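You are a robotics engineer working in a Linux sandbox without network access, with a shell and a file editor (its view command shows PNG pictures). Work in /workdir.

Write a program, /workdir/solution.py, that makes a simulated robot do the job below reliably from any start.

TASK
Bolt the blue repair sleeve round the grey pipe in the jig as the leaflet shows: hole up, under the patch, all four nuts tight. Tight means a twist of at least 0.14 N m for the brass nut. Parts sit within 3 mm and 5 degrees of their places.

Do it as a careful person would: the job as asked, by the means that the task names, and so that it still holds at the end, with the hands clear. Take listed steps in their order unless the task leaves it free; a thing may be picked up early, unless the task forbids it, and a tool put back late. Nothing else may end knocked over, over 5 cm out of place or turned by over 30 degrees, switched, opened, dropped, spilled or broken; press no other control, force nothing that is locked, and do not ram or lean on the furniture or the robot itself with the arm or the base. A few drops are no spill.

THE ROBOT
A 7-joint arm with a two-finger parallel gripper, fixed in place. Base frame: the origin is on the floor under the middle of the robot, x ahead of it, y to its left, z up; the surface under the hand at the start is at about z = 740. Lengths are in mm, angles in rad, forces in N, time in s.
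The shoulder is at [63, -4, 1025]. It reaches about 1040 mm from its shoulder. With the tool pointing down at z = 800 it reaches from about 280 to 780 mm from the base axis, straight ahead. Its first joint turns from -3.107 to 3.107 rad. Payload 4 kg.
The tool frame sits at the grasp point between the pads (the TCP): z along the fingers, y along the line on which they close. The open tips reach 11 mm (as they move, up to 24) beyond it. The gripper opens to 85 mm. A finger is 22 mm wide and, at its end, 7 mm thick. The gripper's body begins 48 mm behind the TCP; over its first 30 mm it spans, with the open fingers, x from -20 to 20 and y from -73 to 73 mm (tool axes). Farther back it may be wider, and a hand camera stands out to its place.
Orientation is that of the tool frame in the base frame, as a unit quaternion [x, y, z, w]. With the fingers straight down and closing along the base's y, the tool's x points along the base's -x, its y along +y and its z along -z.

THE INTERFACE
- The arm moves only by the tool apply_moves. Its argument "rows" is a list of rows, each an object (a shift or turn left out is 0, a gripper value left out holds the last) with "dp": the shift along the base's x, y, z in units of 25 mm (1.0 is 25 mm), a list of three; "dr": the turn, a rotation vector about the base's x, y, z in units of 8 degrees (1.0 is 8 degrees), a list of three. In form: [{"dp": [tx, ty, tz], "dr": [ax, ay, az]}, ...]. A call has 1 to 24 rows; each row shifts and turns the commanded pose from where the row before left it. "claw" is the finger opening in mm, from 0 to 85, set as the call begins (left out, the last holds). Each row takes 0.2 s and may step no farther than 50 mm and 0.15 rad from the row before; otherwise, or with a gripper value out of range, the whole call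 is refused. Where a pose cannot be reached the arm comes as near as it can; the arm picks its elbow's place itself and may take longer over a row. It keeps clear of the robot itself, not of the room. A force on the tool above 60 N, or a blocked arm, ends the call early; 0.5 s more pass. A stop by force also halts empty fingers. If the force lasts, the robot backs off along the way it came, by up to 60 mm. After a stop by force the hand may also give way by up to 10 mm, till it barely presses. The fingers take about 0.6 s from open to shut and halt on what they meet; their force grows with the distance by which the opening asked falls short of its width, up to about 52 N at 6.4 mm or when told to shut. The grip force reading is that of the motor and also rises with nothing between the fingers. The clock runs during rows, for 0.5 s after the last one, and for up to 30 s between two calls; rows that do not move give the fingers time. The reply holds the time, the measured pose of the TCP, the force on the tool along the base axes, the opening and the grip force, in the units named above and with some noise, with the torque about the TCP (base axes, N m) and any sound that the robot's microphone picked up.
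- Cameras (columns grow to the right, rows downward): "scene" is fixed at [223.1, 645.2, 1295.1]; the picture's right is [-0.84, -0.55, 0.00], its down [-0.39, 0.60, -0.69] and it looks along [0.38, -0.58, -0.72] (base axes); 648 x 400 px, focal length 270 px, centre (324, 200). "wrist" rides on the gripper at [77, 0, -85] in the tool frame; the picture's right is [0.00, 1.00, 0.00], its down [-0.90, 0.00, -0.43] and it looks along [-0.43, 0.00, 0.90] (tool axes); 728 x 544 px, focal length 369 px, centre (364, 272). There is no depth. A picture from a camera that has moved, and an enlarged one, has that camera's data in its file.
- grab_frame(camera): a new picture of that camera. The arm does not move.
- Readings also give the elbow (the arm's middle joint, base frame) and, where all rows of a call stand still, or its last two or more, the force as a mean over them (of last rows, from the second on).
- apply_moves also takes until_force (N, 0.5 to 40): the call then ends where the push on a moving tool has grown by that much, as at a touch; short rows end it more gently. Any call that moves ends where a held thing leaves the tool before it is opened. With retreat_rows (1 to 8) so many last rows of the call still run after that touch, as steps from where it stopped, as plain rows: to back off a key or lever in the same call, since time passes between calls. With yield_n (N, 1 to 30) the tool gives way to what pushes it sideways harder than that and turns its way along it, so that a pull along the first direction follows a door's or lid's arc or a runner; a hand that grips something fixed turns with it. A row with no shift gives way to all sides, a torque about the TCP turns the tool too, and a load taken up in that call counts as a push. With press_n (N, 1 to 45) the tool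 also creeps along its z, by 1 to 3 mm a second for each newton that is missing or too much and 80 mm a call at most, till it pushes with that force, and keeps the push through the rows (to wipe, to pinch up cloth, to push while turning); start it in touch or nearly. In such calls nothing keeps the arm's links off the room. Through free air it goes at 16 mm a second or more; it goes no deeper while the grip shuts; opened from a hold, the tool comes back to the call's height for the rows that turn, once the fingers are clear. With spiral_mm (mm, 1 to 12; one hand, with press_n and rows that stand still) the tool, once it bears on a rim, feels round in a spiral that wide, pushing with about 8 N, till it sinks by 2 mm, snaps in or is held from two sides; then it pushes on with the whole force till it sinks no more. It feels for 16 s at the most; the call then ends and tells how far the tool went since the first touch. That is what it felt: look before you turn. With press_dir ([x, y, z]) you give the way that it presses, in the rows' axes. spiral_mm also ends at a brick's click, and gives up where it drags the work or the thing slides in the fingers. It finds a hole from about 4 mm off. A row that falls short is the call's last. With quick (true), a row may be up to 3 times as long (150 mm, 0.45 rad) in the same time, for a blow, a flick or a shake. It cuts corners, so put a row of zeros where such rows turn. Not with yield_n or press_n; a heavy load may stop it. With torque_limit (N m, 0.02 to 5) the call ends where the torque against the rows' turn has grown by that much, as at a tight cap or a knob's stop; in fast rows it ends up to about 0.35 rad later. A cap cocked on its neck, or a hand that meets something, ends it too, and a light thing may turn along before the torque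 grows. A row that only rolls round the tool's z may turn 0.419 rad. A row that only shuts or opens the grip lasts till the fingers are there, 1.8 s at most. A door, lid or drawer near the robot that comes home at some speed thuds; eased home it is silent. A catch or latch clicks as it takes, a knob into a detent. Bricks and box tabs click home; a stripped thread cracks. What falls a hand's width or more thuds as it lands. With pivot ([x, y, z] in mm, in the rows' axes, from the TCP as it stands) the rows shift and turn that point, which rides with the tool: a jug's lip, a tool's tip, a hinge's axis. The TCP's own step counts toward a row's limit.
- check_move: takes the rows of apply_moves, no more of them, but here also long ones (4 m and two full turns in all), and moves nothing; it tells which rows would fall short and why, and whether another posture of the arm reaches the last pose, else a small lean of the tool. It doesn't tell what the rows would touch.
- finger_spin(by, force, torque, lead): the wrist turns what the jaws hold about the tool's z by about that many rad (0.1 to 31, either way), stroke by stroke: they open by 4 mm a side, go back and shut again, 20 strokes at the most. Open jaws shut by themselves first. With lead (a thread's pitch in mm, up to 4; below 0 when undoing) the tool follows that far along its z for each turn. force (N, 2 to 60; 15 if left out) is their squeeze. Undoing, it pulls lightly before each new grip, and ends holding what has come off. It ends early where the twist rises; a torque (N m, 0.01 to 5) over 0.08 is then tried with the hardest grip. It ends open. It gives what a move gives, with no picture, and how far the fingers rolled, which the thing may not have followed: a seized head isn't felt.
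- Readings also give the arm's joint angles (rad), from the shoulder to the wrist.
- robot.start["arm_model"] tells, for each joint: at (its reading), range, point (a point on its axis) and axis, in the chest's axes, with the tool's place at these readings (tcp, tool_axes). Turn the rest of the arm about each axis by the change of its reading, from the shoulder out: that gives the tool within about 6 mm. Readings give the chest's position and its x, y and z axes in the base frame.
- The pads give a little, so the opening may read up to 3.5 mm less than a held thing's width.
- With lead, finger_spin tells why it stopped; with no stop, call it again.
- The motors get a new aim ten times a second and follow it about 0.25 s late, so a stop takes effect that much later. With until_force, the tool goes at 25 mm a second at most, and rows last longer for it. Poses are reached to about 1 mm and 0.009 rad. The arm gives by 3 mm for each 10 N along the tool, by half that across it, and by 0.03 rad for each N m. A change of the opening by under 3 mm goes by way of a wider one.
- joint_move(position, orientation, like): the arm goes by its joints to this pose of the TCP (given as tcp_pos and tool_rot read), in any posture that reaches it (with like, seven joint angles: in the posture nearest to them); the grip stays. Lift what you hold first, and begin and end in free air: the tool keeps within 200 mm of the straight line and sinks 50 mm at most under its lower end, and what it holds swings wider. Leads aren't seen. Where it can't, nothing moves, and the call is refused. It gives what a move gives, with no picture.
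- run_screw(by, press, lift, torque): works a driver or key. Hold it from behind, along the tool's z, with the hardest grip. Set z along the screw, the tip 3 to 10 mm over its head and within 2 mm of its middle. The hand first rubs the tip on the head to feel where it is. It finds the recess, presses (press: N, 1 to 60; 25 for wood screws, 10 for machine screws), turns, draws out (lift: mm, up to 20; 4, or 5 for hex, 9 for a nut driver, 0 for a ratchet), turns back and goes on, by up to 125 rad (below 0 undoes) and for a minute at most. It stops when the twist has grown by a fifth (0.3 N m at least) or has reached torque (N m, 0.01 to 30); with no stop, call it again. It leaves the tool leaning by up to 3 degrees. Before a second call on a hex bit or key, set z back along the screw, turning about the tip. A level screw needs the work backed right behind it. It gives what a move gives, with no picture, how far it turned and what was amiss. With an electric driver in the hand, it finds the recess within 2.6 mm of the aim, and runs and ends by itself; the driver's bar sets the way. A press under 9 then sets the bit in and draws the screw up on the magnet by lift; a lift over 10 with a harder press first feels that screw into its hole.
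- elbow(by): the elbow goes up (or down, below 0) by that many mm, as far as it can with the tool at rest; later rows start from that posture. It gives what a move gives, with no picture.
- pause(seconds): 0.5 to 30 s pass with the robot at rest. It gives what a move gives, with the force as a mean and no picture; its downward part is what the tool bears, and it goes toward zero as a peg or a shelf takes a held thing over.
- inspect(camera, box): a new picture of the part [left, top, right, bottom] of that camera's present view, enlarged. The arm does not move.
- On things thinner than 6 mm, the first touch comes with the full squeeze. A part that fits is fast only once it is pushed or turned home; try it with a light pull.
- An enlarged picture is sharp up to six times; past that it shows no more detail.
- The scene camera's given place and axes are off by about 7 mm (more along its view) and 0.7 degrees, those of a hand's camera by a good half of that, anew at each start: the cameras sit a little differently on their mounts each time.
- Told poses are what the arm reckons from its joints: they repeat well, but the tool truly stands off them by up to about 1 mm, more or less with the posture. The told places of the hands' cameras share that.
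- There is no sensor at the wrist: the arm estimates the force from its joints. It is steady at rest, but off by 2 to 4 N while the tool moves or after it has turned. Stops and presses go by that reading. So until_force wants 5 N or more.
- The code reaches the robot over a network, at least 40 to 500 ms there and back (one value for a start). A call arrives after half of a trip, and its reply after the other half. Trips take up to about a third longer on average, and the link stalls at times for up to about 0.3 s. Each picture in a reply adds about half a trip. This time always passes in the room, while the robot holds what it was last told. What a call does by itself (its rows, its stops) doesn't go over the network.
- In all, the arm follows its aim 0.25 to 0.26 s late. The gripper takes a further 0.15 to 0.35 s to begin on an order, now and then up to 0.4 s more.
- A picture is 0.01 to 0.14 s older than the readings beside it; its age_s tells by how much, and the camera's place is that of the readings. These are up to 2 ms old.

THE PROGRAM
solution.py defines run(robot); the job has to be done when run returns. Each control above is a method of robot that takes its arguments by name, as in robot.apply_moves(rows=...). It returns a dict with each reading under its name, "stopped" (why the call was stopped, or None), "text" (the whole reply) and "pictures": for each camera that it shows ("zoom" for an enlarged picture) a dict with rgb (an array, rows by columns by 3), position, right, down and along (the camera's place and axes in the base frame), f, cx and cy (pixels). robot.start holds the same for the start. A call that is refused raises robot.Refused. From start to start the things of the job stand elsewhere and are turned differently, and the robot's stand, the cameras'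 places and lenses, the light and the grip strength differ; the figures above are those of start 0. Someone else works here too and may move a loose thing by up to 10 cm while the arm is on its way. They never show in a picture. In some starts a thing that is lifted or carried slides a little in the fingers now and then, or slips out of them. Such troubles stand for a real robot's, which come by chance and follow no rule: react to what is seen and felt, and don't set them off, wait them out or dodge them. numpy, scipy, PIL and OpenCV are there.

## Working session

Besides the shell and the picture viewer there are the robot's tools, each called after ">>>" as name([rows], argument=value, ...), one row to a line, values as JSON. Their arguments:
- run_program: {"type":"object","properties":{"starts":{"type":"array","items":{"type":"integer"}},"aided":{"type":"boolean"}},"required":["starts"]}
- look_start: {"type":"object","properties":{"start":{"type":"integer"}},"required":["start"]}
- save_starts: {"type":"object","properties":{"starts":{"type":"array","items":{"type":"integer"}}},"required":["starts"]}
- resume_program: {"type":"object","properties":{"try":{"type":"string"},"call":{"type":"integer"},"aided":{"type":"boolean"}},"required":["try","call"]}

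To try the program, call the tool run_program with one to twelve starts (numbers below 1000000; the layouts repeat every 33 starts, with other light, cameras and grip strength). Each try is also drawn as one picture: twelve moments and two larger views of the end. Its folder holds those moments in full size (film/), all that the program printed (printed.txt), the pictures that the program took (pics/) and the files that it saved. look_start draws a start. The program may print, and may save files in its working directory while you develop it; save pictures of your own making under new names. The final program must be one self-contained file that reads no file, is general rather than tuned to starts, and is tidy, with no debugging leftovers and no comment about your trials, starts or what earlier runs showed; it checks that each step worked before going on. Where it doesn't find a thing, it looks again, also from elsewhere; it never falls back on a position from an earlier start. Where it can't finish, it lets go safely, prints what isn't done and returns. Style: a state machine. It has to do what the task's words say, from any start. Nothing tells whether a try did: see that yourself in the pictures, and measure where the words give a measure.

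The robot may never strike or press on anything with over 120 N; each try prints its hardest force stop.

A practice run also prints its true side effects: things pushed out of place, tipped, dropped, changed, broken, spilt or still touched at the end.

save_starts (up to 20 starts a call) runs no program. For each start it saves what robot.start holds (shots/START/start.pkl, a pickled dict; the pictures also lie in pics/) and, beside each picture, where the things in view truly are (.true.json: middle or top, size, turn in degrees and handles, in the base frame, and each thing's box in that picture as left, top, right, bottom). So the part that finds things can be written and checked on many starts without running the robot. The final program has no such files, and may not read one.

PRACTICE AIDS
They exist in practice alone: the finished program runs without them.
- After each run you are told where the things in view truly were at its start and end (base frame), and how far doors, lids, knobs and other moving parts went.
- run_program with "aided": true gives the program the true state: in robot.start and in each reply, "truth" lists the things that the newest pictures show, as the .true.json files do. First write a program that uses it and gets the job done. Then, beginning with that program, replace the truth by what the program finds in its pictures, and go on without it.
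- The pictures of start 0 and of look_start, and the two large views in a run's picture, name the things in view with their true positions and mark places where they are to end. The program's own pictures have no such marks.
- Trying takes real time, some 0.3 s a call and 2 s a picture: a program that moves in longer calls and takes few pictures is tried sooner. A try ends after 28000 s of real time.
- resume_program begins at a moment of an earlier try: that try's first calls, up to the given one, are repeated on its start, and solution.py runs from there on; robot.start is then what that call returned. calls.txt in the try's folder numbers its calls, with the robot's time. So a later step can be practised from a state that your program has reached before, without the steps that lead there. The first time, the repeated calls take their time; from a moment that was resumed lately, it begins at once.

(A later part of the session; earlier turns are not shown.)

```bash
cd /workdir && cat src/d_arm.py src/e_grips.py src/f_bench.py
```

```text
# ---------------------------------------------------------------- the arm

class Trouble(Exception):
    """A step did not work."""


def pointing(heading, lean=(0, 0, 0), place=(0, 0, 0)):
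    """A tool pose: fingers down and the camera toward the heading, then turned by the rotation vector `lean`."""
    return shift(*place) @ turn(lean) @ turn(heading * Z) @ turn(np.pi * X)


def lean_of(tool):
    return swing(-Z, tool[:3, 2])


def heading_of(tool):
    return yaw_of(turn(-lean_of(tool)) @ tool)


class Arm:
    """Moves the tool, and takes the wrist camera's pictures. Poses are those that the pictures go by."""

    def __init__(self, robot):
        self.robot = robot
        self.reading = robot.start
        self.mount = Mount()
        self.bias = np.zeros(3)
        self.looks = 0
        self.aim = self.tool
        model = robot.start["arm_model"]
        column, shoulder, _, elbow, _, wrist, _ = np.array(model["point"])
        self.shoulder = np.add(robot.start["chest position"], [*column[:2], shoulder[2]])
        links = np.diff([shoulder, elbow, wrist, model["tcp"]], axis=0)
        self.upper_arm, self.forearm, self.hand = np.linalg.norm(links, axis=1)

    @property
    def tool(self):
        return pose(Rotation.from_quat(self.reading["tool_rot"]).as_matrix(), self.reading["tcp_pos"] + self.bias)

    @property
    def opening(self):
        return float(np.clip(self.reading["gripper_width"], 0, 86))

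    def to_wrist(self, tool):
        return tool[:3, 3] - self.hand * tool[:3, 2] - self.shoulder

    def roll(self, tool):
        """About the angle of the last joint."""
        way = self.to_wrist(tool)
        return wrap(heading_of(tool) - np.arctan2(way[1], way[0]))

    def reaches(self, tool, spare=8.0):
        """Whether the arm gets there with its elbow up and some way to spare."""
        way = self.to_wrist(tool)
        span = np.linalg.norm(way)
        if not 265 < span < self.upper_arm + self.forearm - spare or np.hypot(*way[:2]) < 180:
            return False
        bend = np.arccos((span ** 2 + self.forearm ** 2 - self.upper_arm ** 2) / (2 * span * self.forearm))
        forearm = apply(turn(bend * unit(np.cross(Z, way))), way)
        return angle_between(forearm, tool[:3, 2]) < 1.95 and abs(self.roll(tool)) < 162 * DEG

    def within_reach(self, tool, pivot=None):
        """The pose, leant toward the robot about the pivot as far as it takes to reach it."""
        pivot = tool[:3, 3] if pivot is None else pivot
        axis = unit(np.cross(pivot - self.shoulder, Z))
        leant = (about(pivot, lean * DEG * axis) @ tool for lean in range(50))
        return next(filter(self.reaches, leant), tool)

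    def viewpoint(self, target, roll, away):
        """The tool pose that shows the target, clear of the fingers, from that far away."""
        tool = pointing(roll + np.arctan2(*(target - self.shoulder)[1::-1]))
        sight = self.mount.pose[:3, 3] + away * apply(turn(-15 * DEG * Y), Z)
        return self.within_reach(shift(*(target - apply(tool, sight))) @ tool, target)

    def call(self, control, **arguments):
        """Runs a control that moves the arm its own way."""
        self.reading = getattr(self.robot, control)(**arguments)
        self.aim = self.tool
        return self.reading

    def follow(self, poses, step=40.0, rest=0, **options):
        """Goes straight from pose to pose, `step` mm a row at most; tells whether nothing stopped it."""
        rows, last = [], self.aim
        for target in poses:
            way, twist = target[:3, 3] - last[:3, 3], turn_between(last, target)
            count = int(max(np.linalg.norm(way) / step, np.linalg.norm(twist) / 0.14)) + 1
            rows += [{"dp": (way / count / 25).tolist(), "dr": (twist / count / (8 * DEG)).tolist()}] * count
            last = target
        rows += [{}] * rest
        for first in range(0, len(rows), 24):
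            self.call("apply_moves", rows=rows[first:first + 24], **options)
            if self.reading["stopped"] or "out of reach" in self.reading["text"]:
                return False
        self.aim = last
        return True

    def move(self, *poses, **options):
        if not self.follow(poses, **options):
            raise Trouble(f"the arm stopped ({self.reading['stopped'] or 'out of reach'})")

    def claw(self, opening):
        self.move(rest=3, claw=float(np.clip(opening, 0, FULLY_OPEN)))

    def look(self, points=None, margin=8.0):
        """A picture; with points, the part round them enlarged."""
        if points is None:
            picture = self.robot.grab_frame(camera="wrist")["pictures"]["wrist"]
        else:
            whole = self.robot.start["pictures"]["wrist"]
            size = np.array(whole["rgb"].shape[1::-1])
            seen = apply(inverse(self.tool @ self.mount.pose), points)
            depth = np.maximum(seen[:, 2:], 30)
            pixels = np.vstack([(seen[:, :2] + s * margin) / depth for s in SIDES]) * whole["f"] + size / 2
            half = size * np.clip((np.ptp(pixels, axis=0) / size).max(), 1 / 6, 1) / 2
            middle = np.clip((pixels.min(0) + pixels.max(0)) / 2, half, size - half)
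            box = np.r_[middle - half, middle + half].round().astype(int).tolist()
            picture = self.robot.inspect(camera="wrist", box=box)["pictures"]["zoom"]
        view = View(picture, self.opening, self.mount)
        self.looks += 1
        change = (view.hand[:3, 3] - self.tool[:3, 3]) / min(self.looks, 12)
        self.bias, self.aim = self.bias + change, shift(*change) @ self.aim
        return view

    def sweep(self, target, height, step):
        """The poses of a way to above the target, no lower than the height, with the last joint within its range."""
        ends = [np.r_[T[:2, 3], max(T[2, 3], height), lean_of(T), self.roll(T)] for T in (self.aim, target)]
        change = ends[1] - ends[0]
        rows = np.linspace(*ends, int(max(np.linalg.norm(change[:3]) / step, np.linalg.norm(change[3:]) / 0.13)) + 2)
        return [self.within_reach(pointing(roll - self.roll(pointing(0, lean, place)), lean, place))
                for place, lean, roll in zip(rows[:, :3], rows[:, 3:6], rows[:, 6])]

    def fly(self, poses, **options):
        """A move through free air, at whose end the reckoned aim is drawn toward the measured pose."""
        self.move(*poses, rest=1, **options)
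        way, twist = (self.tool - self.aim)[:3, 3], turn_between(self.aim, self.tool)
        self.aim = shift(*0.3 * way) @ about(self.aim[:3, 3], 0.3 * twist) @ self.aim

    def feel(self, target, force):
        """Goes slowly to the target, or until something is in the way."""
        self.follow([target], step=5, until_force=force)


# ---------------------------------------------------------------- ways to grip the parts

# A pinch, in the part's frame: the tool's heading (at 0 the fingers close along y), the middle between the finger
# tips, the width there, how far the tool may lean about the closing line, and how unwelcome the pinch is.
# The tips go `press` deeper than planned, down to what the part lies on; they let it go `drop` over its place
# (below 0 they press it home); leaning, they move along the part by `pivot`; `rolls` turn the pinch about x.
Pinch = namedtuple("Pinch", "heading tips width lean cost press drop pivot rolls", defaults=(0, 0, 4, (0,)))
PINCHES = {
    "lower shell": [*(Pinch(90, (0, y, 8), 59.6, 30, abs(y) / 4) for y in (0, -20, 20, -29, 29)),
                    *(Pinch(0, (x, 0, 25), 69, 30, 14) for x in (-17, 17))],
    "upper shell": [Pinch(0, (0, 0, 10), 76.3, 4, 0), Pinch(90, (0, 0, 14.7), 60, 20, 12),
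                    *(Pinch(90, (0, y, 2), 60, 20, 10) for y in (-30.5, 30.5)),
                    *(Pinch(0, (x, 0, 10), 80.6, 30, 14) for x in (-17, 17))],
    "pipe": [Pinch(0, (x, 0, -5), 26.8, 20, cost, rolls=range(-45, 46, 5))
             for out, cost in ((53, 0), (48, 1), (59, 1), (65, 3), (0, 0), (24, 1)) for x in {-out, out}],
    "patch": [Pinch(90, (0, 0, 12), 56, 6, 0, drop=2), Pinch(90, (0, 0, 3.5), 56, 50, 10, pivot=20),
              *(Pinch(0, (x, 0, 3), 32, 30, 14 + abs(x) / 2, press=1.5, pivot=20) for x in (0, -4, 4, -9, 9, -16, 16))],
    "washer": [*(Pinch(heading, (0, 0, -3.5), 18.5, 12, 0, drop=3) for heading in range(0, 180, 15)),
               *(Pinch(heading, (0, 0, -0.2), 18.5, 9, 20, press=2, drop=2) for heading in range(0, 180, 15)),
               Pinch(90, (0, 0, -2), 18.5, 45, 60, drop=12, pivot=11, rolls=range(-90, 91, 15))],
    "nut": [*(Pinch(heading, (0, 0, -2.5), 13, 12, 0, drop=-3) for heading in (0, 60, 120)),
            *(Pinch(heading, (0, 0, 1), 13, 30, 30, drop=4) for heading in (0, 60, 120)),
            Pinch(90, (0, 0, -5.2), 15, 55, 0, press=1.5, drop=12, pivot=11, rolls=(-90, 90))]}

# A grip: the tool's pose in the part's frame, and the opening with which the fingers go round the part.
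Grip = namedtuple("Grip", "hold width opening cost press drop")


@lru_cache(maxsize=None)
def grips_of(kind):
    """Every pinch, from both sides and at every lean; leaning fingers keep their lowest corner at its height."""
    leans = sorted({s * lean for s in SIDES for lean in (0, 2, 4, 6, 9, 12, 16, 20, 25, 30, 35, 40, 45, 50, 55)})
    grips = []
    for pinch in PINCHES[kind]:
        for flip, lean, roll, room in product((0, 180), leans, pinch.rolls, (8, 4.5)):
            if abs(lean) <= pinch.lean:
                sine = np.sin(lean * DEG)
                tips = (turn(roll * DEG * X) @ pointing((pinch.heading + flip) * DEG, place=pinch.tips)
                        @ shift(pinch.pivot * sine, 0, -11 * abs(sine)) @ turn(lean * DEG * Y))
                cost = pinch.cost + 2 * abs(lean) + abs(roll) / 3 + 2 * (8 - room)
                grips.append(Grip(tips @ shift(z=-tip_reach(pinch.width)), pinch.width,
                                  min(pinch.width + room, FULLY_OPEN), cost, pinch.press, pinch.drop))
    return grips


# ---------------------------------------------------------------- what is where

LIKELY, SURE = 0.25, 0.42
WORKSPACE = [(340, -40), (820, 720)]


class Bench:
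    """Knows where things are, by looking at them, and takes the hand past them."""

    def __init__(self, arm):
        self.arm = arm
        self.level = 740.0
        self.places = {}
        self.missing = {}
        self.pegged = {}
        self.chart = None
        self.held = None
        self.in_hand = None

    def others(self, *names):
        return [(shape_of(name), place) for name, place in self.places.items() if name not in (*names, self.held)]

    def around(self, name, place=None):
        """The bench and the other things, or those of them that are near enough to a place to hide some of it."""
        things = self.others(name, "backdrop")
        return [(BENCH, shift(z=self.level))] + [it for it in things if place is None or distance(place, it[1]) < 220]

    def note(self, name, place):
        self.places[name] = upright(name, place)
        self.missing.pop(name, None)
        if name == "peg board":
            self.places.update({piece: place @ on_board for piece, on_board in self.pegged.items()})

    def doubt(self, name, *whereabouts):
        """Forgets where a thing is; it will be sought at its last place, or at and between the given ones."""
        if name in self.places:
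            last = self.places.pop(name)
            self.missing[name] = whereabouts or [last]

    def travel(self, target, opening=None):
        """Takes the hand to the target: high when it is empty, slowly and not far up when it carries a part."""
        def clear(tool):
            load = [(shape_of(self.held), tool @ self.in_hand)] if self.held else []
            return (all(apply(place, shape.wire)[:, 2].min() > self.level + 28 for shape, place in load)
                    and clearance(hand_at(tool, opening or self.arm.opening) + load, self.others(), 14) >= 14)

        for height in range(60 if self.held else 150, 300, 10):
            way = self.arm.sweep(target, self.level + height, 26 if self.held else 38)
            if all(map(clear, way)):
                break
        steps = int(distance(way[-1], target) / (12 if self.held else 25)) + 1
        way += [raised(target, height) for height in np.linspace(way[-1][2, 3] - target[2, 3], 0, steps + 1)[1:]]
        self.arm.fly(map(self.arm.within_reach, way), **({} if opening is None else {"claw": float(opening)}))

    def view(self, spot, roll, away, points=None):
        self.travel(self.arm.viewpoint(np.array(spot, float), roll * DEG, away), FULLY_OPEN)
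        return self.arm.look(points)

    def sides(self):
        """Three rolls of the hand, for looks from all round, beginning with the nearest."""
        return np.array([120, 0, -120]) * (1 if self.arm.roll(self.arm.aim) > 0 else -1)

    def look_round(self, points):
        away = np.clip(1.1 * np.ptp(points, axis=0).max(), 250, 380)
        return [self.view((points.min(0) + points.max(0)) / 2, roll, away, points) for roll in self.sides()]

    def scan(self, roll):
        """Pictures of all the bench within reach, out along its near side and back along its far side."""
        near = [self.view((490, y, self.level), roll, 380) for y in (60, 250, 440, 630)]
        return near + [self.view((680, y, self.level), roll - 170, 380) for y in (600, 430, 260, 90)]

    def detect(self, name, views, spots=WORKSPACE, margin=0, least=LIKELY):
        """The poses, best first, at which the views show the thing within the margin of the box round the spots."""
        detector = detect_large if name in FACES else detect_small
        found = detector(kind_of(name), views, self.level, spots, margin, self.around(name))
        poses = []
        for score, place in sorted(found, key=score_of, reverse=True):
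            if score > least and all(distance(place, other) > 6 for other in poses):
                poses.append(place)
        return poses

    def survey(self, roll):
        """Finds the jig, calibrates the camera on it, and notes what else the pictures show."""
        self.places, self.pegged = {}, {}
        views = self.scan(roll)
        self.arm.mount.balance(views)
        views += self.settle_jig(views)
        for name in ("peg board", "wrench", "lower shell", "upper shell", "patch", "pipe rest"):
            for place in self.detect(name, views)[:1]:
                self.note(name, place)
        if not any(self.examine("pipe", place) for place in self.detect("pipe", views)[:3]):
            self.find("pipe")
        self.read_pegs(views)
        jig = self.places["jig"]
        back = max(apply(place, shape.wire)[:, 0].max() for shape, place in self.others("wrench"))
        self.note("backdrop", shift(max(jig[0, 3] + 120, back + 15), jig[1, 3], self.level))
        self.chart = Chart(views, self.level, [place[:3, 3] for _, place in self.others("backdrop")], 60)

    def settle_jig(self, views):
        """Notes the jig and the bench's level; gives the close views that this took."""
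        for jig in self.detect("jig", views, least=0.1)[:1]:
            jig = calibrate(jig, best_views(SHAPES["jig"], jig, views, 4))
            pocket, close = apply(jig, list(product((-37, 37), (-29, 29), [14]))), []
            for roll in self.sides():
                close += [self.view(jig[:3, 3] + 15 * Z, roll, 235), self.arm.look(pocket)]
            jig = calibrate(jig, close)
            if agreement(SHAPES["jig"], [jig], close)[0] > LIKELY:
                self.level, self.places["jig"] = jig[2, 3], jig
                return close[::2]
        self.arm.mount.pose = TOLD_MOUNT
        raise Trouble("the jig is not to be seen")

    def read_pegs(self, views):
        """Notes which row of pegs bears the washers, and which the nuts."""
        board = self.find("peg board")
        near = best_views(SHAPES["peg board"], board, views, 4)

        def row(names, side):
            return {name: flat(x, 20 * side, PEG_SHOULDER + standing(name), np.pi / 2) for name, x in zip(names, PEGS)}

        def washers_in(side):
            return sum(agreement(SHAPES["washer"], [board @ peg], near)[0] for peg in row(WASHERS, side).values())

        side = max(SIDES, key=washers_in)
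        self.pegged = {**row(WASHERS, side), **row(NUTS, -side)}
        self.note("peg board", board)

    def close_up(self, name, place):
        return self.arm.look(apply(place, shape_of(name).wire))

    def confirm(self, name, guess, spread):
        """Whether a close look from here shows the thing near the guess; if so, its place is noted."""
        score, place = recognise(shape_of(name), guess, [self.close_up(name, guess)], spread, self.around(name, guess))
        if score > SURE:
            self.note(name, place)
        return score > SURE

    def examine(self, name, guess):
        """The same with close looks from three sides, which also tell its height and how it leans."""
        views = self.look_round(apply(guess, shape_of(name).wire))
        score, place = locate(shape_of(name), guess, views, self.around(name, guess), *[(4, 4), (7, 9)][name in FACES])
        if score > SURE:
            self.note(name, place)
        return score > SURE

    def find(self, name):
        """The place of a thing; if that is not known, it is sought where it was last, round there, and all over."""
        if name in self.places:
            return self.places[name]
        if name in self.pegged:
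            self.doubt("peg board")
            self.find("peg board")
            if distance(self.places[name], self.missing[name][0]) > 3:
                return self.places[name]
            del self.places[name], self.pegged[name]
        for guess in self.guesses(name):
            if self.examine(name, guess):
                return self.places[name]
        raise Trouble(f"the {name} is not to be found")

    def guesses(self, name):
        """Yields ever more far-fetched places for a missing thing, taking new pictures as needed."""
        def as_before(place):
            turned = whereabouts and abs(wrap(yaw_of(place) - yaw_of(whereabouts[0]))) > np.pi / 2
            return place @ turn(np.pi * Z) if turned else place

        whereabouts = self.missing.get(name, [])
        if len(whereabouts) == 1:
            yield whereabouts[0]
        spots = np.array([(*place[:2, 3], self.level + 10) for place in whereabouts])
        for margin in ((130,) if name in FACES else (50, 130)) if whereabouts else ():
            views = self.look_round(np.vstack([spots + s * margin * way for s in SIDES for way in (X, Y)]))
            yield from map(as_before, self.detect(name, views, spots, margin)[:3])
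        yield from map(as_before, self.detect(name, self.scan(40))[:3])

    def bare_places(self, name):
        """Poses in which a part would lie on bare bench, with room round it and not far from the robot."""
        length, width = 2 * shape_of(name).bounds[1][:2] + 30
        bare = self.chart.mean(bareness)
        far = ramp(np.linalg.norm(self.chart.points[..., :2] - self.arm.shoulder[:2], axis=2), 600, 800)

        def merit(yaw):
            return self.chart.under(bare, length, width, yaw) - far / 2

        peaks = self.chart.peaks(merit, np.arange(0, 180, 15) * DEG, 12, (15, 15, 50 * DEG))
        places = [flat(x, y, self.level + standing(name), yaw) for x, y, yaw in peaks]
        return [place for place in places if clearance([(shape_of(name), place)], self.others(name), 6) >= 6]
```

```bash
cd /workdir && cat src/g_hand.py src/h_job.py
```

```text
# ---------------------------------------------------------------- picking and placing

APPROACH = 55.0

# How far over its seat a part is clear of all that stands round it.
RISE = {"lower shell": 12, "pipe": 18, "patch": 31, "upper shell": 35, "washer": 14, "nut": 5}


class Hand:
    """Takes parts and puts them down."""

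    def __init__(self, bench):
        self.bench, self.arm = bench, bench.arm
        self.grip = None
        self.origin = None
        self.blocked = []

    @property
    def gripping(self):
        return self.arm.reading["gripper_force"] > 6

    def room(self, tool, opening, others):
        """The room that the hand has at a pose and on its way to it, up to 3 mm; below 0 if it cannot be there."""
        if not (self.arm.reaches(tool) and self.arm.reaches(raised(tool, 20), 5)):
            return -1.0
        room = 3.0 if apply(tool, gripper_shape(round(opening)).wire)[:, 2].min() > self.bench.level else -1.0
        way = [(tool @ shift(z=-back), opening) for back in (0, 15, 35)]
        way += [(raised(tool @ shift(z=-APPROACH), up), min(opening + 20, FULLY_OPEN)) for up in (0, 45)]
        for stage in way:
            if room > 0:
                room = clearance(hand_at(*stage), others, room)
        return room

    def plan(self, name, goals, grips):
        """The best of the grips on a part, and the one of goals(grip) to take it to; None if no grip will do."""
        arm, place, others = self.arm, self.bench.places[name], self.bench.others(name)
        roll, rooms, options = arm.roll(arm.aim), {}, []

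        def room(tool, opening):
            key = (*tool.round(2).flat, opening)
            if key not in rooms:
                rooms[key] = self.room(tool, opening, others)
            return rooms[key]

        for grip in grips:
            tool = place @ grip.hold
            failed = sum(distance(tool, bad) < 14 and abs(tool[:3, 1] @ bad[:3, 1]) > 0.95 for bad in self.blocked)
            cost = grip.cost + abs(arm.roll(tool) - roll) + 30 * failed
            options += [(cost + extra, needed, grip, tool) for needed, extra in ((3.0, 0), (1.5, 10), (0.4, 30))]
        for _, needed, grip, tool in sorted(options, key=score_of):
            if room(tool, grip.opening) >= needed and self.room(tool, grip.opening, [(shape_of(name), place)]) > 0.4:
                for goal in sorted(goals(grip), key=lambda goal: abs(arm.roll(goal @ grip.hold) - arm.roll(tool))):
                    if room(raised(goal, max(grip.drop, 0)) @ grip.hold, grip.opening) > 0.2:
                        return grip, goal
        return None

    def reach_for(self, name, planner):
        """Brings the open fingers round a part, by a plan that is made anew after each look; gives the goal."""
        arm, bench = self.arm, self.bench
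        seen = False
        for _ in range(8):
            place, plan = bench.find(name), planner()
            if plan is None:
                raise Trouble(f"no grip on the {name} is free")
            self.grip, goal = plan
            tool = place @ self.grip.hold
            above = arm.within_reach(tool @ shift(z=-APPROACH))
            if seen and distance(arm.aim, above) < 15 and np.linalg.norm(turn_between(arm.aim, above)) < 0.3:
                arm.fly([above, arm.within_reach(tool @ shift(z=10 - APPROACH))], claw=self.grip.opening)
                arm.feel(raised(tool, -self.grip.press), 10)
                if distance(arm.tool, tool) > 2.5 + self.grip.press / 2:
                    self.blocked.append(tool)
                    raise Trouble(f"the fingers met something on their way to the {name}")
                return goal
            bench.travel(above, min(self.grip.opening + 20, FULLY_OPEN))
            seen = bench.confirm(name, place, leeway(shape_of(name), 4))
            if not seen:
                bench.doubt(name)
        raise Trouble(f"the {name} is not where it was seen")

    def check_hold(self):
        """Looks how the part sits in the fingers, as it may have slid; gives its pose."""
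        bench, name = self.bench, self.bench.held
        if not self.gripping:
            raise Trouble(f"the {name} has left the fingers")
        shape, view = shape_of(name), bench.close_up(name, self.arm.tool @ bench.in_hand)
        guess, tips = view.hand @ bench.in_hand, view.hand @ shift(z=tip_reach(self.arm.opening) - 4)
        others = bench.around(name, guess)
        score, place = fit(shape, guess, [view], (1, 1, 0.05, 0.003, 0.003, 0.02), others, tips)
        for spread in ((3, 1, 3, 0.02, 0.1, 0.05), (10, 1, 8, 0.02, 0.4, 0.05)):
            slid = recognise(shape, guess, [view], spread, others, tips, rounds=7)
            if slid[0] > score + 0.08:
                score, place = slid
        if score < SURE:
            raise Trouble(f"the {name} does not sit well in the fingers")
        bench.in_hand = inverse(view.hand) @ place
        return place

    def take(self, name):
        arm, bench = self.arm, self.bench
        arm.claw(self.grip.width - 8)
        if not -4 < arm.opening - self.grip.width < 1.5:
            self.blocked.append(arm.tool)
            raise Trouble(f"the fingers did not close on the {name}")
        self.origin = bench.places[name]
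        bench.held, bench.in_hand = name, inverse(arm.tool) @ self.origin
        bench.pegged.pop(name, None)
        self.check_hold()

    def tool_for(self, place, height):
        """The tool pose that holds the part that high over a place."""
        return raised(place, height) @ inverse(self.bench.in_hand)

    def carry(self, goal):
        """Brings the held part over the goal, and gives how high; one that is only to be turned stays low."""
        arm, part = self.arm, self.arm.aim @ self.bench.in_hand
        if distance(part, goal) < 4:
            twist = turn_between(goal, part)
            shares = np.linspace(1, 0, 2 + int(np.linalg.norm(twist) / 0.13))
            arm.fly([self.tool_for(about(goal[:3, 3], share * twist) @ goal, 10) for share in shares], step=8)
            return 9
        height = max(RISE[kind_of(self.bench.held)], self.grip.drop + 5)
        arm.move(raised(arm.aim, 16), step=8)
        self.bench.travel(arm.within_reach(self.tool_for(goal, height + 8)))
        return height

    def put(self, goal):
        """Carries the held part to the goal and lowers it; if it catches, tries again a little to each side."""
        arm, name = self.arm, self.bench.held
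        height = self.carry(goal)
        for aside in ((0, 0), (0, 0), (1.3, 0), (-1.3, 0), (0, 1.3), (0, -1.3)):
            self.check_hold()
            arm.move(arm.within_reach(self.tool_for(goal @ shift(*aside), height)), step=6)
            arm.feel(self.tool_for(goal @ shift(*aside), self.grip.drop), 8)
            part = self.check_hold()
            over = part[2, 3] - goal[2, 3]
            if sideways(part, goal) < (1.4 if name in NUTS else 2.5) and over < 2 + max(self.grip.drop, 0):
                return
            arm.fly([raised(arm.aim, max(height - over, 5))], step=8)
        raise Trouble(f"the {name} does not go down into its place")

    def let_go(self):
        """Opens the fingers and backs them out."""
        arm, bench = self.arm, self.bench
        if bench.held:
            bench.note(bench.held, arm.tool @ bench.in_hand)
        bench.held = None
        if self.gripping:
            arm.claw(max(arm.opening + 4.5, self.grip.opening))
        if arm.aim[2, 3] < bench.level + 150:
            arm.fly([arm.within_reach(arm.aim @ shift(z=-back)) for back in (20, APPROACH)], step=15)

    def release(self, goal):
        """Lets the part go and sees that it stays at the goal."""
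        name = self.bench.held
        self.let_go()
        if not self.bench.confirm(name, goal, leeway(shape_of(name), 3, 0.3, 1.5 if name == "patch" else 0.2)):
            raise Trouble(f"the {name} is not where it was put")

    def transfer(self, name, planner):
        goal = self.reach_for(name, planner)
        self.take(name)
        self.put(goal)
        self.release(goal)

    def empty(self):
        """After trouble: sets down what the fingers still hold, where it came from or else where it is."""
        arm, bench, name = self.arm, self.bench, self.bench.held
        origin, self.origin = self.origin, None
        if name and not self.gripping:
            bench.doubt(name, bench.places[name], arm.tool)
            bench.held = None
        elif name and origin is not None:
            if sideways(arm.tool @ bench.in_hand, origin) > 4:
                self.carry(raised(origin, 10))
            arm.feel(raised(arm.aim, origin[2, 3] - (arm.aim @ bench.in_hand)[2, 3] - 2), 8)
        elif name:
            arm.feel(raised(arm.aim, bench.level - arm.aim[2, 3]), 8)
        self.let_go()


# ---------------------------------------------------------------- the job

PITCH = 1.25
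THREAD = STUD_TOP - AXIS_HEIGHT - BOSS_TOP - WASHER_HEIGHT
TORQUE = 0.25
TRIES = 6


def turned(place, step):
    """The pose turned about its z by every multiple of `step` degrees."""
    return [place @ turn(yaw * DEG * Z) for yaw in range(0, 360, step)]


class Job:
    """The state machine: each state is a method that does one step, checks it and gives the next state."""

    def __init__(self, robot):
        self.arm = Arm(robot)
        self.bench = Bench(self.arm)
        self.hand = Hand(self.bench)
        self.mishaps = (Trouble, robot.Refused)
        self.troubles = Counter()
        self.untried = list(NUTS)

    def run(self):
        state = self.survey
        while state:
            try:
                state = state()
            except self.mishaps as trouble:
                print(f"{state.__name__}: {trouble}")
                self.troubles[self.at_work()] += 1
                state = self.recover if self.troubles[self.at_work()] < TRIES else self.give_up

    # ---- what is done and what is left

    def seat(self, name):
        """The pose of a part in the finished sleeve."""
        if name == "lower shell":
            return self.bench.places["jig"] @ shift(z=PLATE_TOP)
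        lower = self.bench.places["lower shell"]
        axis = flat(*lower[:2, 3], self.bench.level + PLATE_TOP + AXIS_HEIGHT, yaw_of(lower))
        if name in PARTS:
            return axis
        return axis @ shift(*STUDS[int(name[-1]) - 1], BOSS_TOP + WASHER_HEIGHT * (name in NUTS) + standing(name))

    def seated(self, name):
        if name not in self.bench.places:
            return False
        off = inverse(self.seat(name)) @ self.bench.places[name]
        askew = max(angle_between(off[:3, 2], Z), abs(off[1, 0])) if name in PARTS else 0
        return np.linalg.norm(off[:3, 3]) < 2.5 and askew < 3 * DEG

    def left(self):
        """The parts that are still to be fitted, in their order."""
        return list(dropwhile(self.seated, PARTS + WASHERS + NUTS))

    def at_work(self):
        return (*self.left(), *self.untried, None)[0]

    # ---- plans

    def plan(self, name, place, grips, step):
        """A plan that takes a part to a place, turned by any multiple of `step` degrees."""
        def goals(grip):
            roll = np.arctan2(-grip.hold[1, 2], -grip.hold[2, 2]) if name == "pipe" else 0
            return [goal @ turn(roll * X) for goal in turned(place, step)]

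        return self.hand.plan(name, goals, grips)

    def seating(self, name):
        grips = [grip for grip in grips_of(kind_of(name)) if grip.drop <= 3]
        return self.plan(name, self.seat(name), grips, 180 if name in PARTS else 15)

    def parking(self, name):
        """A plan that puts a part aside: out of the way, or where it can be gripped anew."""
        bench = self.bench
        places = bench.bare_places(name)[:3]
        if name == "pipe" and "pipe rest" in bench.places:
            places = [bench.places["pipe rest"] @ shift(x, 0, REST_HEIGHT) for x in (-20, 20)] + places
        plans = (self.plan(name, place, grips_of(kind_of(name)), 180 if name in PARTS else 15) for place in places)
        return next(filter(None, plans), None)

    def rolling(self, wanted):
        """A plan that rolls the seated pipe by as much of the wanted angle as one grip allows."""
        ends = [grip for grip in grips_of("pipe") if abs(grip.hold[0, 2]) < 0.01
                and grip.hold[0, 3] * grip.hold[0, 0] < -40]
        for step in np.unique(np.minimum(abs(wanted), np.arange(80, 0, -10) * DEG))[::-1] * np.sign(wanted):
            grips = [grip._replace(cost=grip.cost + 30 * angle_between((turn(step * X) @ grip.hold)[:3, 2], -Z))
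                     for grip in ends]
            plan = self.hand.plan("pipe", lambda grip: [self.seat("pipe") @ turn(step * X)], grips)
            if plan:
                return plan
        return None

    def spinning(self, name, places):
        """A plan that holds a nut squarely at one of the places, with room for the hand to turn to and fro."""
        def goals(grip):
            return [place for place in places
                    if all(self.hand.room(place @ grip.hold @ turn(s * 0.8 * Z), 21, others) > 0 for s in SIDES)]

        others = self.bench.others(name)
        grips = [grip for grip in grips_of("nut") if grip.drop < 0 and angle_between(grip.hold[:3, 2], -Z) < 7 * DEG]
        return self.hand.plan(name, goals, grips)

    # ---- steps that several states share

    def install(self, name):
        """Puts a part in its seat, by way of a bare place if no one grip serves for both taking and seating it."""
        for _ in range(4):
            if self.seated(name):
                return
            self.hand.transfer(name, lambda: self.seating(name) or self.parking(name))
            if self.seated(name) and name not in PARTS[:2]:
                self.bench.confirm("lower shell", self.bench.places["lower shell"], leeway(SHAPES["lower shell"], 1))
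        raise Trouble(f"the {name} is not in its seat")

    def start_nut(self, name):
        """Brings a nut onto its stud, unless it is there, and leaves the fingers round it."""
        bench, hand, top = self.bench, self.hand, raised(self.seat(name), THREAD)

        def on_stud():
            return sideways(bench.places[name], top) < 2.5 and bench.places[name][2, 3] < top[2, 3] + 1

        def planner():
            if on_stud():
                return self.spinning(name, [bench.places[name]])
            return self.spinning(name, turned(top, 15)) or self.parking(name)

        for _ in range(3):
            goal = hand.reach_for(name, planner)
            if on_stud():
                return
            hand.take(name)
            hand.put(goal)
            if distance(goal, top) < 1:
                bench.note(name, goal)
                bench.held = None
                return
            hand.release(goal)
        raise Trouble(f"the {name} cannot be brought to its stud")

    def screw(self, name):
        """Turns a nut down until it is tight on its washer; gives how far it turned."""
        self.start_nut(name)
        arm, bench, seat = self.arm, self.bench, self.seat(name)
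        rolled = 0.0
        for _ in range(6):
            reply = arm.call("finger_spin", by=31, force=20, lead=PITCH, torque=TORQUE)
            rolled += reply["fingers rolled"]
            height = max(bench.places[name][2, 3] - seat[2, 3] - PITCH * reply["fingers rolled"] / (2 * np.pi), 0)
            guess = flat(*raised(seat, height)[:3, 3], heading_of(arm.tool))
            if not bench.confirm(name, guess, (0.6, 0.6, 4, 0, 0, 0.55)):
                raise Trouble(f"the {name} is not on its stud")
            height = bench.places[name][2, 3] - seat[2, 3]
            if "twist" in (reply["stopped"] or ""):
                if not self.seated(name):
                    raise Trouble(f"the {name} binds above its washer")
                self.hand.let_go()
                return rolled
            tips = apply(arm.aim, tip_reach(self.hand.grip.width) * Z)
            arm.move(shift(*(raised(seat, height - 2.5)[:3, 3] - tips)) @ arm.aim)
        raise Trouble(f"the {name} does not come tight")

    # ---- the states

    def survey(self):
        start = self.arm.viewpoint(np.array([490, 60, self.bench.level]), 70 * DEG, 380)
        self.arm.call("joint_move", position=start[:3, 3].tolist(), like=[0.1, 0.5, 0, 1.4, 0, 1.3, 1.2],
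                      orientation=Rotation.from_matrix(start[:3, :3]).as_quat().tolist())
        self.bench.survey(70 + 15 * sum(self.troubles.values()))
        return self.clear_jig

    def clear_jig(self):
        """Puts aside the parts that lie on the jig before their turn; a stray patch would hide the hole."""
        bench, space = self.bench, Shape()
        space.box((-78, 78), (-45, 45), (PLATE_TOP, 80), 0)
        for name in reversed(PARTS):
            if name in bench.missing:
                bench.find(name)
        early = [name for k, name in enumerate(self.left()) if name in bench.places and (k or name == "patch")]
        for name in sorted(set(early) & set(PARTS), key=lambda name: -bench.places[name][2, 3]):
            if clearance([(shape_of(name), bench.places[name])], [(space, bench.places["jig"])], 1) < 0:
                self.hand.transfer(name, lambda: self.parking(name))
        return self.lower_shell

    def lower_shell(self):
        self.install("lower shell")
        return self.pipe

    def pipe(self):
        self.install("pipe")
        return self.patch if self.seated("patch") else self.hole_up

    def hole_up(self):
        """Rolls the pipe, always the same way, until the ring round the hole shows, and then until it is on top."""
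        arm, bench, seat = self.arm, self.bench, self.seat("pipe")
        ring = apply(seat, list(product((-14, 14), (-14, 14), (0, 14))))
        lookouts = [arm.within_reach(way @ pointing(0, place=(-53, 0, 75))) for way in turned(seat, 180)]
        for _ in range(10):
            bench.note("pipe", seat @ shift(apply(inverse(seat), bench.places["pipe"][:3, 3])[0]))
            bench.travel(min(lookouts, key=lambda tool: abs(arm.roll(tool) - arm.roll(arm.aim))), 60)
            roll = hole_roll(seat, [arm.look(ring)], bench.around("pipe", seat))
            if roll is not None and abs(roll) < 2 * DEG:
                return self.patch if self.seated("pipe") else self.pipe
            wanted = np.pi * np.sign(seat[1, 0]) if roll is None else -roll
            self.hand.transfer("pipe", lambda: self.rolling(wanted))
        raise Trouble("the hole does not come up")

    def patch(self):
        self.install("patch")
        return self.upper_shell

    def upper_shell(self):
        self.install("upper shell")
        return self.washers

    def washers(self):
        for name in WASHERS:
            self.install(name)
        return self.nuts

    def nuts(self):
        for name in NUTS:
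            if not self.seated(name):
                self.screw(name)
        return self.tighten

    def tighten(self):
        """Tries each nut again, crosswise, as tightening one may have eased another."""
        while self.untried:
            self.screw(self.untried[0])
            self.untried.pop(0)
        return self.finish

    def finish(self):
        self.bench.travel(self.arm.viewpoint(self.seat("pipe")[:3, 3], self.arm.roll(self.arm.aim), 330))
        print("The sleeve is bolted on.")

    def recover(self):
        """Empties the hand, and doubts the part at work and the loose one under it, which it may have knocked."""
        name = self.at_work()
        self.hand.empty()
        if self.bench.chart is None:
            return self.survey
        if name in PARTS[1:] and not self.bench.missing.keys() & PARTS[PARTS.index(name) + 1:]:
            self.bench.doubt(PARTS[PARTS.index(name) - 1])
        self.bench.doubt(name)
        return self.clear_jig

    def give_up(self):
        for _ in range(3):
            with suppress(*self.mishaps):
                self.hand.empty()
                break
        print("Not done:", ", ".join([f"fitting the {name}" for name in self.left()]
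                                     + [f"tightening the {name}" for name in self.untried]) or "moving the hand away")


def run(robot):
    Job(robot).run()
```

```bash
cd /workdir && cat dev/hooks.py dev/hooks2.py dev/short.py dev/data.py dev/t1.py dev/t_plan.py dev/tools.py dev/show.py L.sh; ls runs
```

```text
# ================= dev only
import pickle, time, traceback
np.set_printoptions(precision=2,suppress=True,linewidth=200)
cv2.setNumThreads(1)
LOG=open('log.txt','w')
def log(*a): print(*a,file=LOG,flush=True)
class Rec:
    def __init__(s,r): s.r=r; s.start=r.start; s.Refused=r.Refused; s.calls=[]; s.truth=list(r.start.get('truth',[])); s.n=0
    def __getattr__(s,n):
        f=getattr(s.r,n)
        def g(**kw):
            s.n+=1
            o=f(**kw)
            s.calls.append((n,kw,{k:(v if k!='pictures' else {c:{a:b for a,b in p.items() if a!='rgb'} for c,p in v.items()}) for k,v in o.items()}))
            if o.get('pictures'): s.truth=o.get('truth',[])
            if 'tcp_pos' in o:
                extra={k:v for k,v in o.items() if k not in('stopped','text','clock','tcp_pos','tool_rot','wrist_force','wrist_torque','gripper_width','gripper_force','joint angles','elbow','pictures','truth') and not k.startswith(('joints allow','chest'))}
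                log(f'  #{s.n}',n,{k:(len(v) if k=='rows' else v) for k,v in kw.items()},'t',o['clock'],o['tcp_pos'],'F',o['wrist_force'],'T',o['wrist_torque'],'w',o['gripper_width'],o['gripper_force'],o['stopped'] or '',extra or '')
                if n=='finger_spin' or o['stopped']: log('     TEXT',o['text'].split('clock')[0].replace('\n',' | '))
            else: log(f'  #{s.n}',n,kw.get('box',''))
            return o
        return g
_run=run
def run(robot):
    r=Rec(robot)
    try: _run(r)
    except Exception: log(traceback.format_exc()); print(traceback.format_exc()[-600:])
    pickle.dump(({k:v for k,v in r.start.items() if k!='pictures'},r.calls),open('calls.pkl','wb'))

# ---- tracing of the real program (dev only); goes after hooks.py
STATE={'fits':[],'notes':[]}
JOB=[None]
def _wrap(cls,name,post=None,pre=None):
    f=getattr(cls,name) if cls else globals()[name]
    def g(*a,**k):
        if pre: pre(*a,**k)
        t=time.process_time(); o=f(*a,**k)
        if post: post(o,time.process_time()-t,*a,**k)
        return o
    g.__name__=name
    if cls: setattr(cls,name,g)
    else: globals()[name]=g
def ps(T): return f'[{T[0,3]:.1f} {T[1,3]:.1f} {T[2,3]:.1f}] yaw {yaw_of(T)/DEG:.1f} tilt {angle_between(T[:3,2],Z)/DEG:.1f}'
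TN={'studded lower shell':'lower shell','arched upper shell':'upper shell','rubber patch':'patch','holed grey pipe':'pipe','peg board':'peg board','pipe rest':'pipe rest','wrench block':'wrench','thick washer':'washer','brass nut':'nut'}
def tru(name,T,truth=None):
    c=[t for t in (JOB[0].arm.robot.truth if truth is None else truth) if TN.get(t['name'])==kind_of(name)]
    if not c: return 'truth -'
    t=min(c,key=lambda t:np.linalg.norm(T[:2,3]-t['centre'][:2])); return f"truth {t['centre']} {t['yaw']:.0f} tilt {t['tilt']} d={np.linalg.norm(T[:2,3]-t['centre'][:2]):.1f}"
def _init(o,t,s,r): JOB[0]=s
_wrap(Job,'__init__',_init)
def _look(o,t,s,*a,**k): o.n=s.robot.n; o.truth=s.robot.truth; STATE['last']=o.n
_wrap(Arm,'look',_look)
def _rec(o,t,shape,guess,views,spread,*a,**k):
    n=[k for k,v in SHAPES.items() if v is shape][0]; STATE['rec']=(o,[v.n for v in views])
_wrap(None,'recognise',_rec)
def _conf(o,t,s,name,guess,*a,**k):
    (sc,T),ns=STATE['rec']; STATE['fits'].append((ns,name,T,sc))
    log(f'CONFIRM {name} {o} {sc:.2f} {ps(T)} off {(T-guess)[:3,3]} {tru(name,T)} #{ns[-1]} {t:.1f}s')
_wrap(Bench,'confirm',_conf)
_ch=Bench.check_hold
def _check(s):
    H=s.in_hand; t=time.process_time()
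    try: o=_ch(s)
    except Trouble:
        (sc,T),ns=STATE['rec']; STATE['fits'].append((ns,s.held,T,sc)); log(f'HOLD-FAIL {s.held} {sc:.2f} {tru(s.held,T)} #{ns[-1]}'); raise
    (sc,T),ns=STATE['rec']; STATE['fits'].append((ns,s.held,o,sc))
    log(f'HOLD {s.held} {sc:.2f} moved {(s.in_hand-H)[:3,3]} {turn_between(H,s.in_hand)/DEG} {ps(o)} {tru(s.held,o)} #{ns[-1]} {time.process_time()-t:.1f}s'); return o
Bench.check_hold=_check
def _det(o,t,name,views,*a,**k):
    truth=[x for v in views for x in v.truth]
    log(f'DETECT {name} {[round(float(s),2) for s,_ in o[:4]]} '+(f'{ps(o[0][1])} {tru(name,o[0][1],truth)}' if o else '')+f' {t:.1f}s')
_wrap(None,'detect',_det)
def _cal(o,t,jig,views,*a):
    e=inverse(TOLD_MOUNT)@views[0].mount.pose; log(f'CAL {ps(o)} {agreement(SHAPES["jig"],[o],views)[0]:.2f} mount {e[:3,3]} {turn_between(np.eye(4),e)/DEG} {t:.1f}s')
_wrap(None,'calibrate',_cal)
def _plan(o,t,s,name,*a,**k):
    log(f'PLAN {name} {t:.1f}s '+('NONE' if o is None else f'hold {o[0].hold[:3,3]} z {o[0].hold[:3,2]} w {o[0].width} op {o[0].opening} cost {o[0].cost:.0f} goal {ps(o[1])}'))
_wrap(Hand,'plan',_plan)
_wrap(None,'hole_roll',lambda o,t,pipe,*a:log('ROLL',None if o is None else round(o/DEG,1),tru('pipe',pipe)))
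for _n in ('survey','clear_jig','lower_shell','pipe','hole_up','patch','upper_shell','washers','nuts','tighten','finish','recover'):
    if hasattr(Job,_n): _wrap(Job,_n,pre=lambda s,_n=_n:(log('=====',_n,s.arm.reading['clock']),STATE['notes'].append((_n,s.arm.robot.n,dict(s.bench.places),dict(s.bench.pegged),list(s.done)))))
_ti=Trouble.__init__
def _tr(s,m): _ti(s,m); log('TROUBLE',m)
Trouble.__init__=_tr
_run2=run
def run(robot):
    _run2(robot); j=JOB[0]
    STATE.update(mount=j.arm.mount.pose,places=j.bench.places,level=j.bench.level,done=j.done,rec=None); pickle.dump(STATE,open('state.pkl','wb')); log('END',j.done,'cpu',time.process_time())

# dev: stop after the upper shell
def _stop(s): return None
_stop.__name__='washers'
Job.washers=_stop
TRIES=3
from tools import *
cv2.setNumThreads(1)
S8=(0,1,3,4,5,6,7,8,11,13,15,20)
def jview(f,m,w=85.3):
    p=json.load(open(f[:-4]+'.json')); p['rgb']=np.array(Image.open(f).convert('RGB')); return View(p,w,m)
def truth(s):
    ds=glob.glob(f'/workdir/runs/00[56]_start{s%33}')
    if not ds: return {}
    return {NAMES[t['name']]:t for i in range(4) for t in pickle.load(open(f'{ds[0]}/s{i}.pkl','rb')).get('truth',[]) if t['name'] in NAMES}
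def survey(d,recal=False):
    d='/workdir/runs/'+d; m=Mount()
    fs=sorted([f for f in glob.glob(d+'/pics/*.png') if '/000_' not in f],key=lambda f:int(os.path.basename(f).split('_')[0]))[:14]
    vs=[jview(f,m) for f in fs]; wide,close=vs[:8],vs[8:]
    if os.path.exists(d+'/cal.pkl') and not recal: J,m.pose=pickle.load(open(d+'/cal.pkl','rb'))
    else:
        sc,J=detect('jig',wide,740,(580,330),380)[0]; J=calibrate(J,best_views(SHAPES['jig'],J,wide,4))
        if len(close)==6 and close[1].f>500: J=calibrate(J,close)
        pickle.dump((J,m.pose),open(d+'/cal.pkl','wb'))
    if not(len(close)==6 and close[1].f>500): close=[]
    return wide,close,truth(int(d.split('start')[1])),J
from data import *
for s in S8:
    wide,close,tr,J=survey(f'008_start{s}'); vs=wide+close[::2]; t=tr['pipe']; t0=time.time()
    oth=[(SHAPES['jig'],J)]
    f=detect('pipe',vs,J[2,3],(580,330),380,oth); T=f[0][1]
    G=flat(*t['centre'],t['yaw']*DEG); near=best_views(SHAPES['pipe'],G,vs,4)
    b=max((fit(SHAPES['pipe'],G@turn(a*DEG*Y),near,2*LEANING,oth) for a in range(-10,11,2)),key=lambda p:p[0])
    print(s,'level %.1f'%J[2,3],[round(float(a),2) for a,_ in f[:4]],apply(inverse(G),T[:3,3]),'tilt %.1f'%(angle_between(T[:3,2],Z)/DEG),'| true %.2f'%b[0],apply(inverse(G),b[1][:3,3]),'tilt %.1f'%(angle_between(b[1][:3,2],Z)/DEG),'paint %.2f'%paint(FACES['pipe'],b[1],near),t['centre'],'%.1fs'%(time.time()-t0))
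from tools import *
# offline planning on the true layouts
J={0:(605,280),1:(555,230),2:(655,230),3:(705,280),4:(655,280),5:(705,230),6:(655,280),7:(655,380),8:(555,230),9:(555,330),10:(605,380),11:(555,180),12:(655,330),13:(605,280),14:(655,280),15:(655,330),18:(655,230),19:(655,230),20:(705,230)}
class R: pass
def world(s):
    r=R(); r.start=pickle.load(open(f'/workdir/shots/{s}/start.pkl','rb')); job=Job(r); b=job.bench
    th={NAMES[t['name']]:t for f in glob.glob(f'/workdir/runs/00[56]_start{s}/s?.pkl') for t in pickle.load(open(f,'rb'))['truth'] if t['name'] in NAMES}
    b.places['jig']=flat(*J[s],740,np.pi/2)
    for n,t in th.items():
        if n!='leaflet': b.places[n]=flat(*t['centre'][:2],max(753.4,t['centre'][2]) if n=='pipe' else 740+FACES[n].origin,t['yaw']*DEG)
    for w,n,x in zip(WASHERS,NUTS,PEGS): b.pegged[w]=shift(x,20,PEG_SHOULDER); b.pegged[n]=flat(x,-20,PEG_SHOULDER,np.pi/2)
    b.note('peg board',b.places['peg board'])
    back=max(apply(place, shape.wire)[:, 0].max() for shape, place in b.others("wrench")); b.note('backdrop',shift(max(J[s][0]+120,back+15),J[s][1],740))
    job.arm.aim=pointing(1.5,place=(500,200,900))
    return job,b
if __name__=='__main__':
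  for s in map(int,sys.argv[1:]):
    job,b=world(s); out=f'{s}'
    def show(n,f):
        global out
        t=time.time()
        try: p=f()
        except Trouble: p=None
        t=time.time()-t
        if p is None or p[0].cost>0 or t>1: out+=f' | {n} '+('NONE' if p is None else f'c{p[0].cost:.0f} w{p[0].width} lean{angle_between(p[0].hold[:3,2],-Z)/DEG:.0f}')+f' {t:.1f}s'
        return p
    if s in (8,13,18,20): b.note('pipe',show('park',lambda:job.parking('pipe'))[1])
    for n in PARTS+WASHERS+NUTS:
        seat=job.seat(n); ways=both_ways if n in PARTS else any_way
        p=show(n,lambda:job.plan(n,[raised(seat,7*(n in NUTS))],ways))
        if p is None:
            p=show('park',lambda:job.parking(n))
            if p: b.note(n,p[1]); out+=f' at {p[1][:2,3]-J[s]}'; show(n,lambda:job.plan(n,[seat],ways))
        b.pegged.pop(n,None); b.note(n,seat)
    print(out,flush=True)
import sys,pickle,glob,time,json
sys.path.insert(0,'/workdir/dev')
from sol import *
np.set_printoptions(precision=2,suppress=True,linewidth=160)
NAMES={'studded lower shell':'lower shell','arched upper shell':'upper shell','rubber patch':'patch','holed grey pipe':'pipe','peg board':'peg board','pipe rest':'pipe rest','wrench block':'wrench','sleeve leaflet':'leaflet'}
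def load(f,mount,opening=85.3):
    d=pickle.load(open(f,'rb')); v=View(list(d['pictures'].values())[0],opening,mount); v.truth=d.get('truth',[]); return v
def draw(v,items,others=(),label=None,col=(255,0,0)):
    im=np.ascontiguousarray(np.clip(v.rgb,0,255).astype(np.uint8))
    for sh,T in items:
        if T is None: continue
        for p in visible_edges(v,sh,inverse(v.camera)@T,others)[1]:
            cv2.circle(im,tuple(np.round(p*16).astype(int).tolist()),10,col,-1,cv2.LINE_AA,4)
    if label: cv2.putText(im,label,(4,16),0,.55,(255,0,255),2)
    return im
def sheet(ims,cols,out,sc=1):
    ims=[cv2.resize(i,(int(728*sc),int(544*sc)),interpolation=cv2.INTER_AREA) for i in ims]
    while len(ims)%cols: ims.append(ims[0]*0)
    cv2.imwrite(out,np.vstack([np.hstack(ims[i:i+cols]) for i in range(0,len(ims),cols)])[...,::-1])
import os
from PIL import Image
class Run:
    """recorded run: views by my call index"""
    def __init__(s,d):
        s.d=d if d.startswith('/') else '/workdir/runs/'+d
        s.start,s.calls=pickle.load(open(s.d+'/calls.pkl','rb'))[:2]; s.mount=Mount()
        fs=sorted([f for f in glob.glob(s.d+'/pics/*.png') if not os.path.basename(f).startswith('000_')],key=lambda f:int(os.path.basename(f).split('_')[0]))
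        s.idx=[i+1 for i,c in enumerate(s.calls) if c[2].get('pictures')]
        s.files=dict(zip(s.idx,fs[-len(s.idx):]))
        if os.path.exists(s.d+'/state.pkl'):
            s.state=pickle.load(open(s.d+'/state.pkl','rb')); s.mount.pose=s.state['mount']
    def view(s,n):
        c=s.calls[n-1][2]; p=dict(list(c['pictures'].values())[0]); p['rgb']=np.array(Image.open(s.files[n]).convert('RGB'))
        w=[x[2]['gripper_width'] for x in s.calls[:n] if 'gripper_width' in x[2]][-1]
        v=View(p,float(np.clip(w,0,86)),s.mount); v.truth=c.get('truth',[]); v.n=n; return v
from tools import *
# show.py cols scale run:n,n,n run:n ...
cols=int(sys.argv[1]); sc=float(sys.argv[2]); ims=[]
for a in sys.argv[3:]:
    d,ns=a.split(':'); r=Run(d)
    for n in ns.split(','):
        n=int(n); n=max(i for i in r.idx if i<=n)
        im=np.array(Image.open(r.files[n]).convert('RGB')); v=r.view(n)
        for (k,name,T,s) in getattr(r,'state',{}).get('fits',[]):
            if n in k:
                for p in visible_edges(v,shape_of(name),inverse(v.camera)@T,())[1]: cv2.circle(im,tuple(np.round(p*16).astype(int).tolist()),int(12/sc),(255,0,0),-1,cv2.LINE_AA,4)
                cv2.putText(im,f'{name} {s:.2f}',(4,535),0,.7,(255,0,255),2)
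        cv2.putText(im,f'{d} #{n}',(4,20),0,.7,(255,0,255),2); ims.append(im)
sheet(ims,cols,'/workdir/pics/m.png',sc)
#!/bin/bash
# L.sh run [all] : compact log
if [ -n "$2" ]; then cat /workdir/runs/$1/log.txt; else grep -v "^  #" /workdir/runs/$1/log.txt; fi | sed 's/apply_moves //; s/  */ /g; s/\.0,/,/g; s/\.0\]/]/g; s/ {.mean force.*//; s/ [0-9.]*s$//; s/ T \[[^]]*\]//' | cut -c1-200
002_start1
004_start1
005_start0
005_start1
005_start2
005_start3
005_start4
005_start5
005_start6
006_start10
006_start11
006_start12
006_start13
006_start14
006_start15
006_start18
006_start19
006_start20
006_start7
006_start8
006_start9
007_start12
008_start0
008_start1
008_start11
008_start13
008_start15
008_start20
008_start3
008_start4
008_start5
008_start6
008_start7
008_start8
009_start5
009_start6
```

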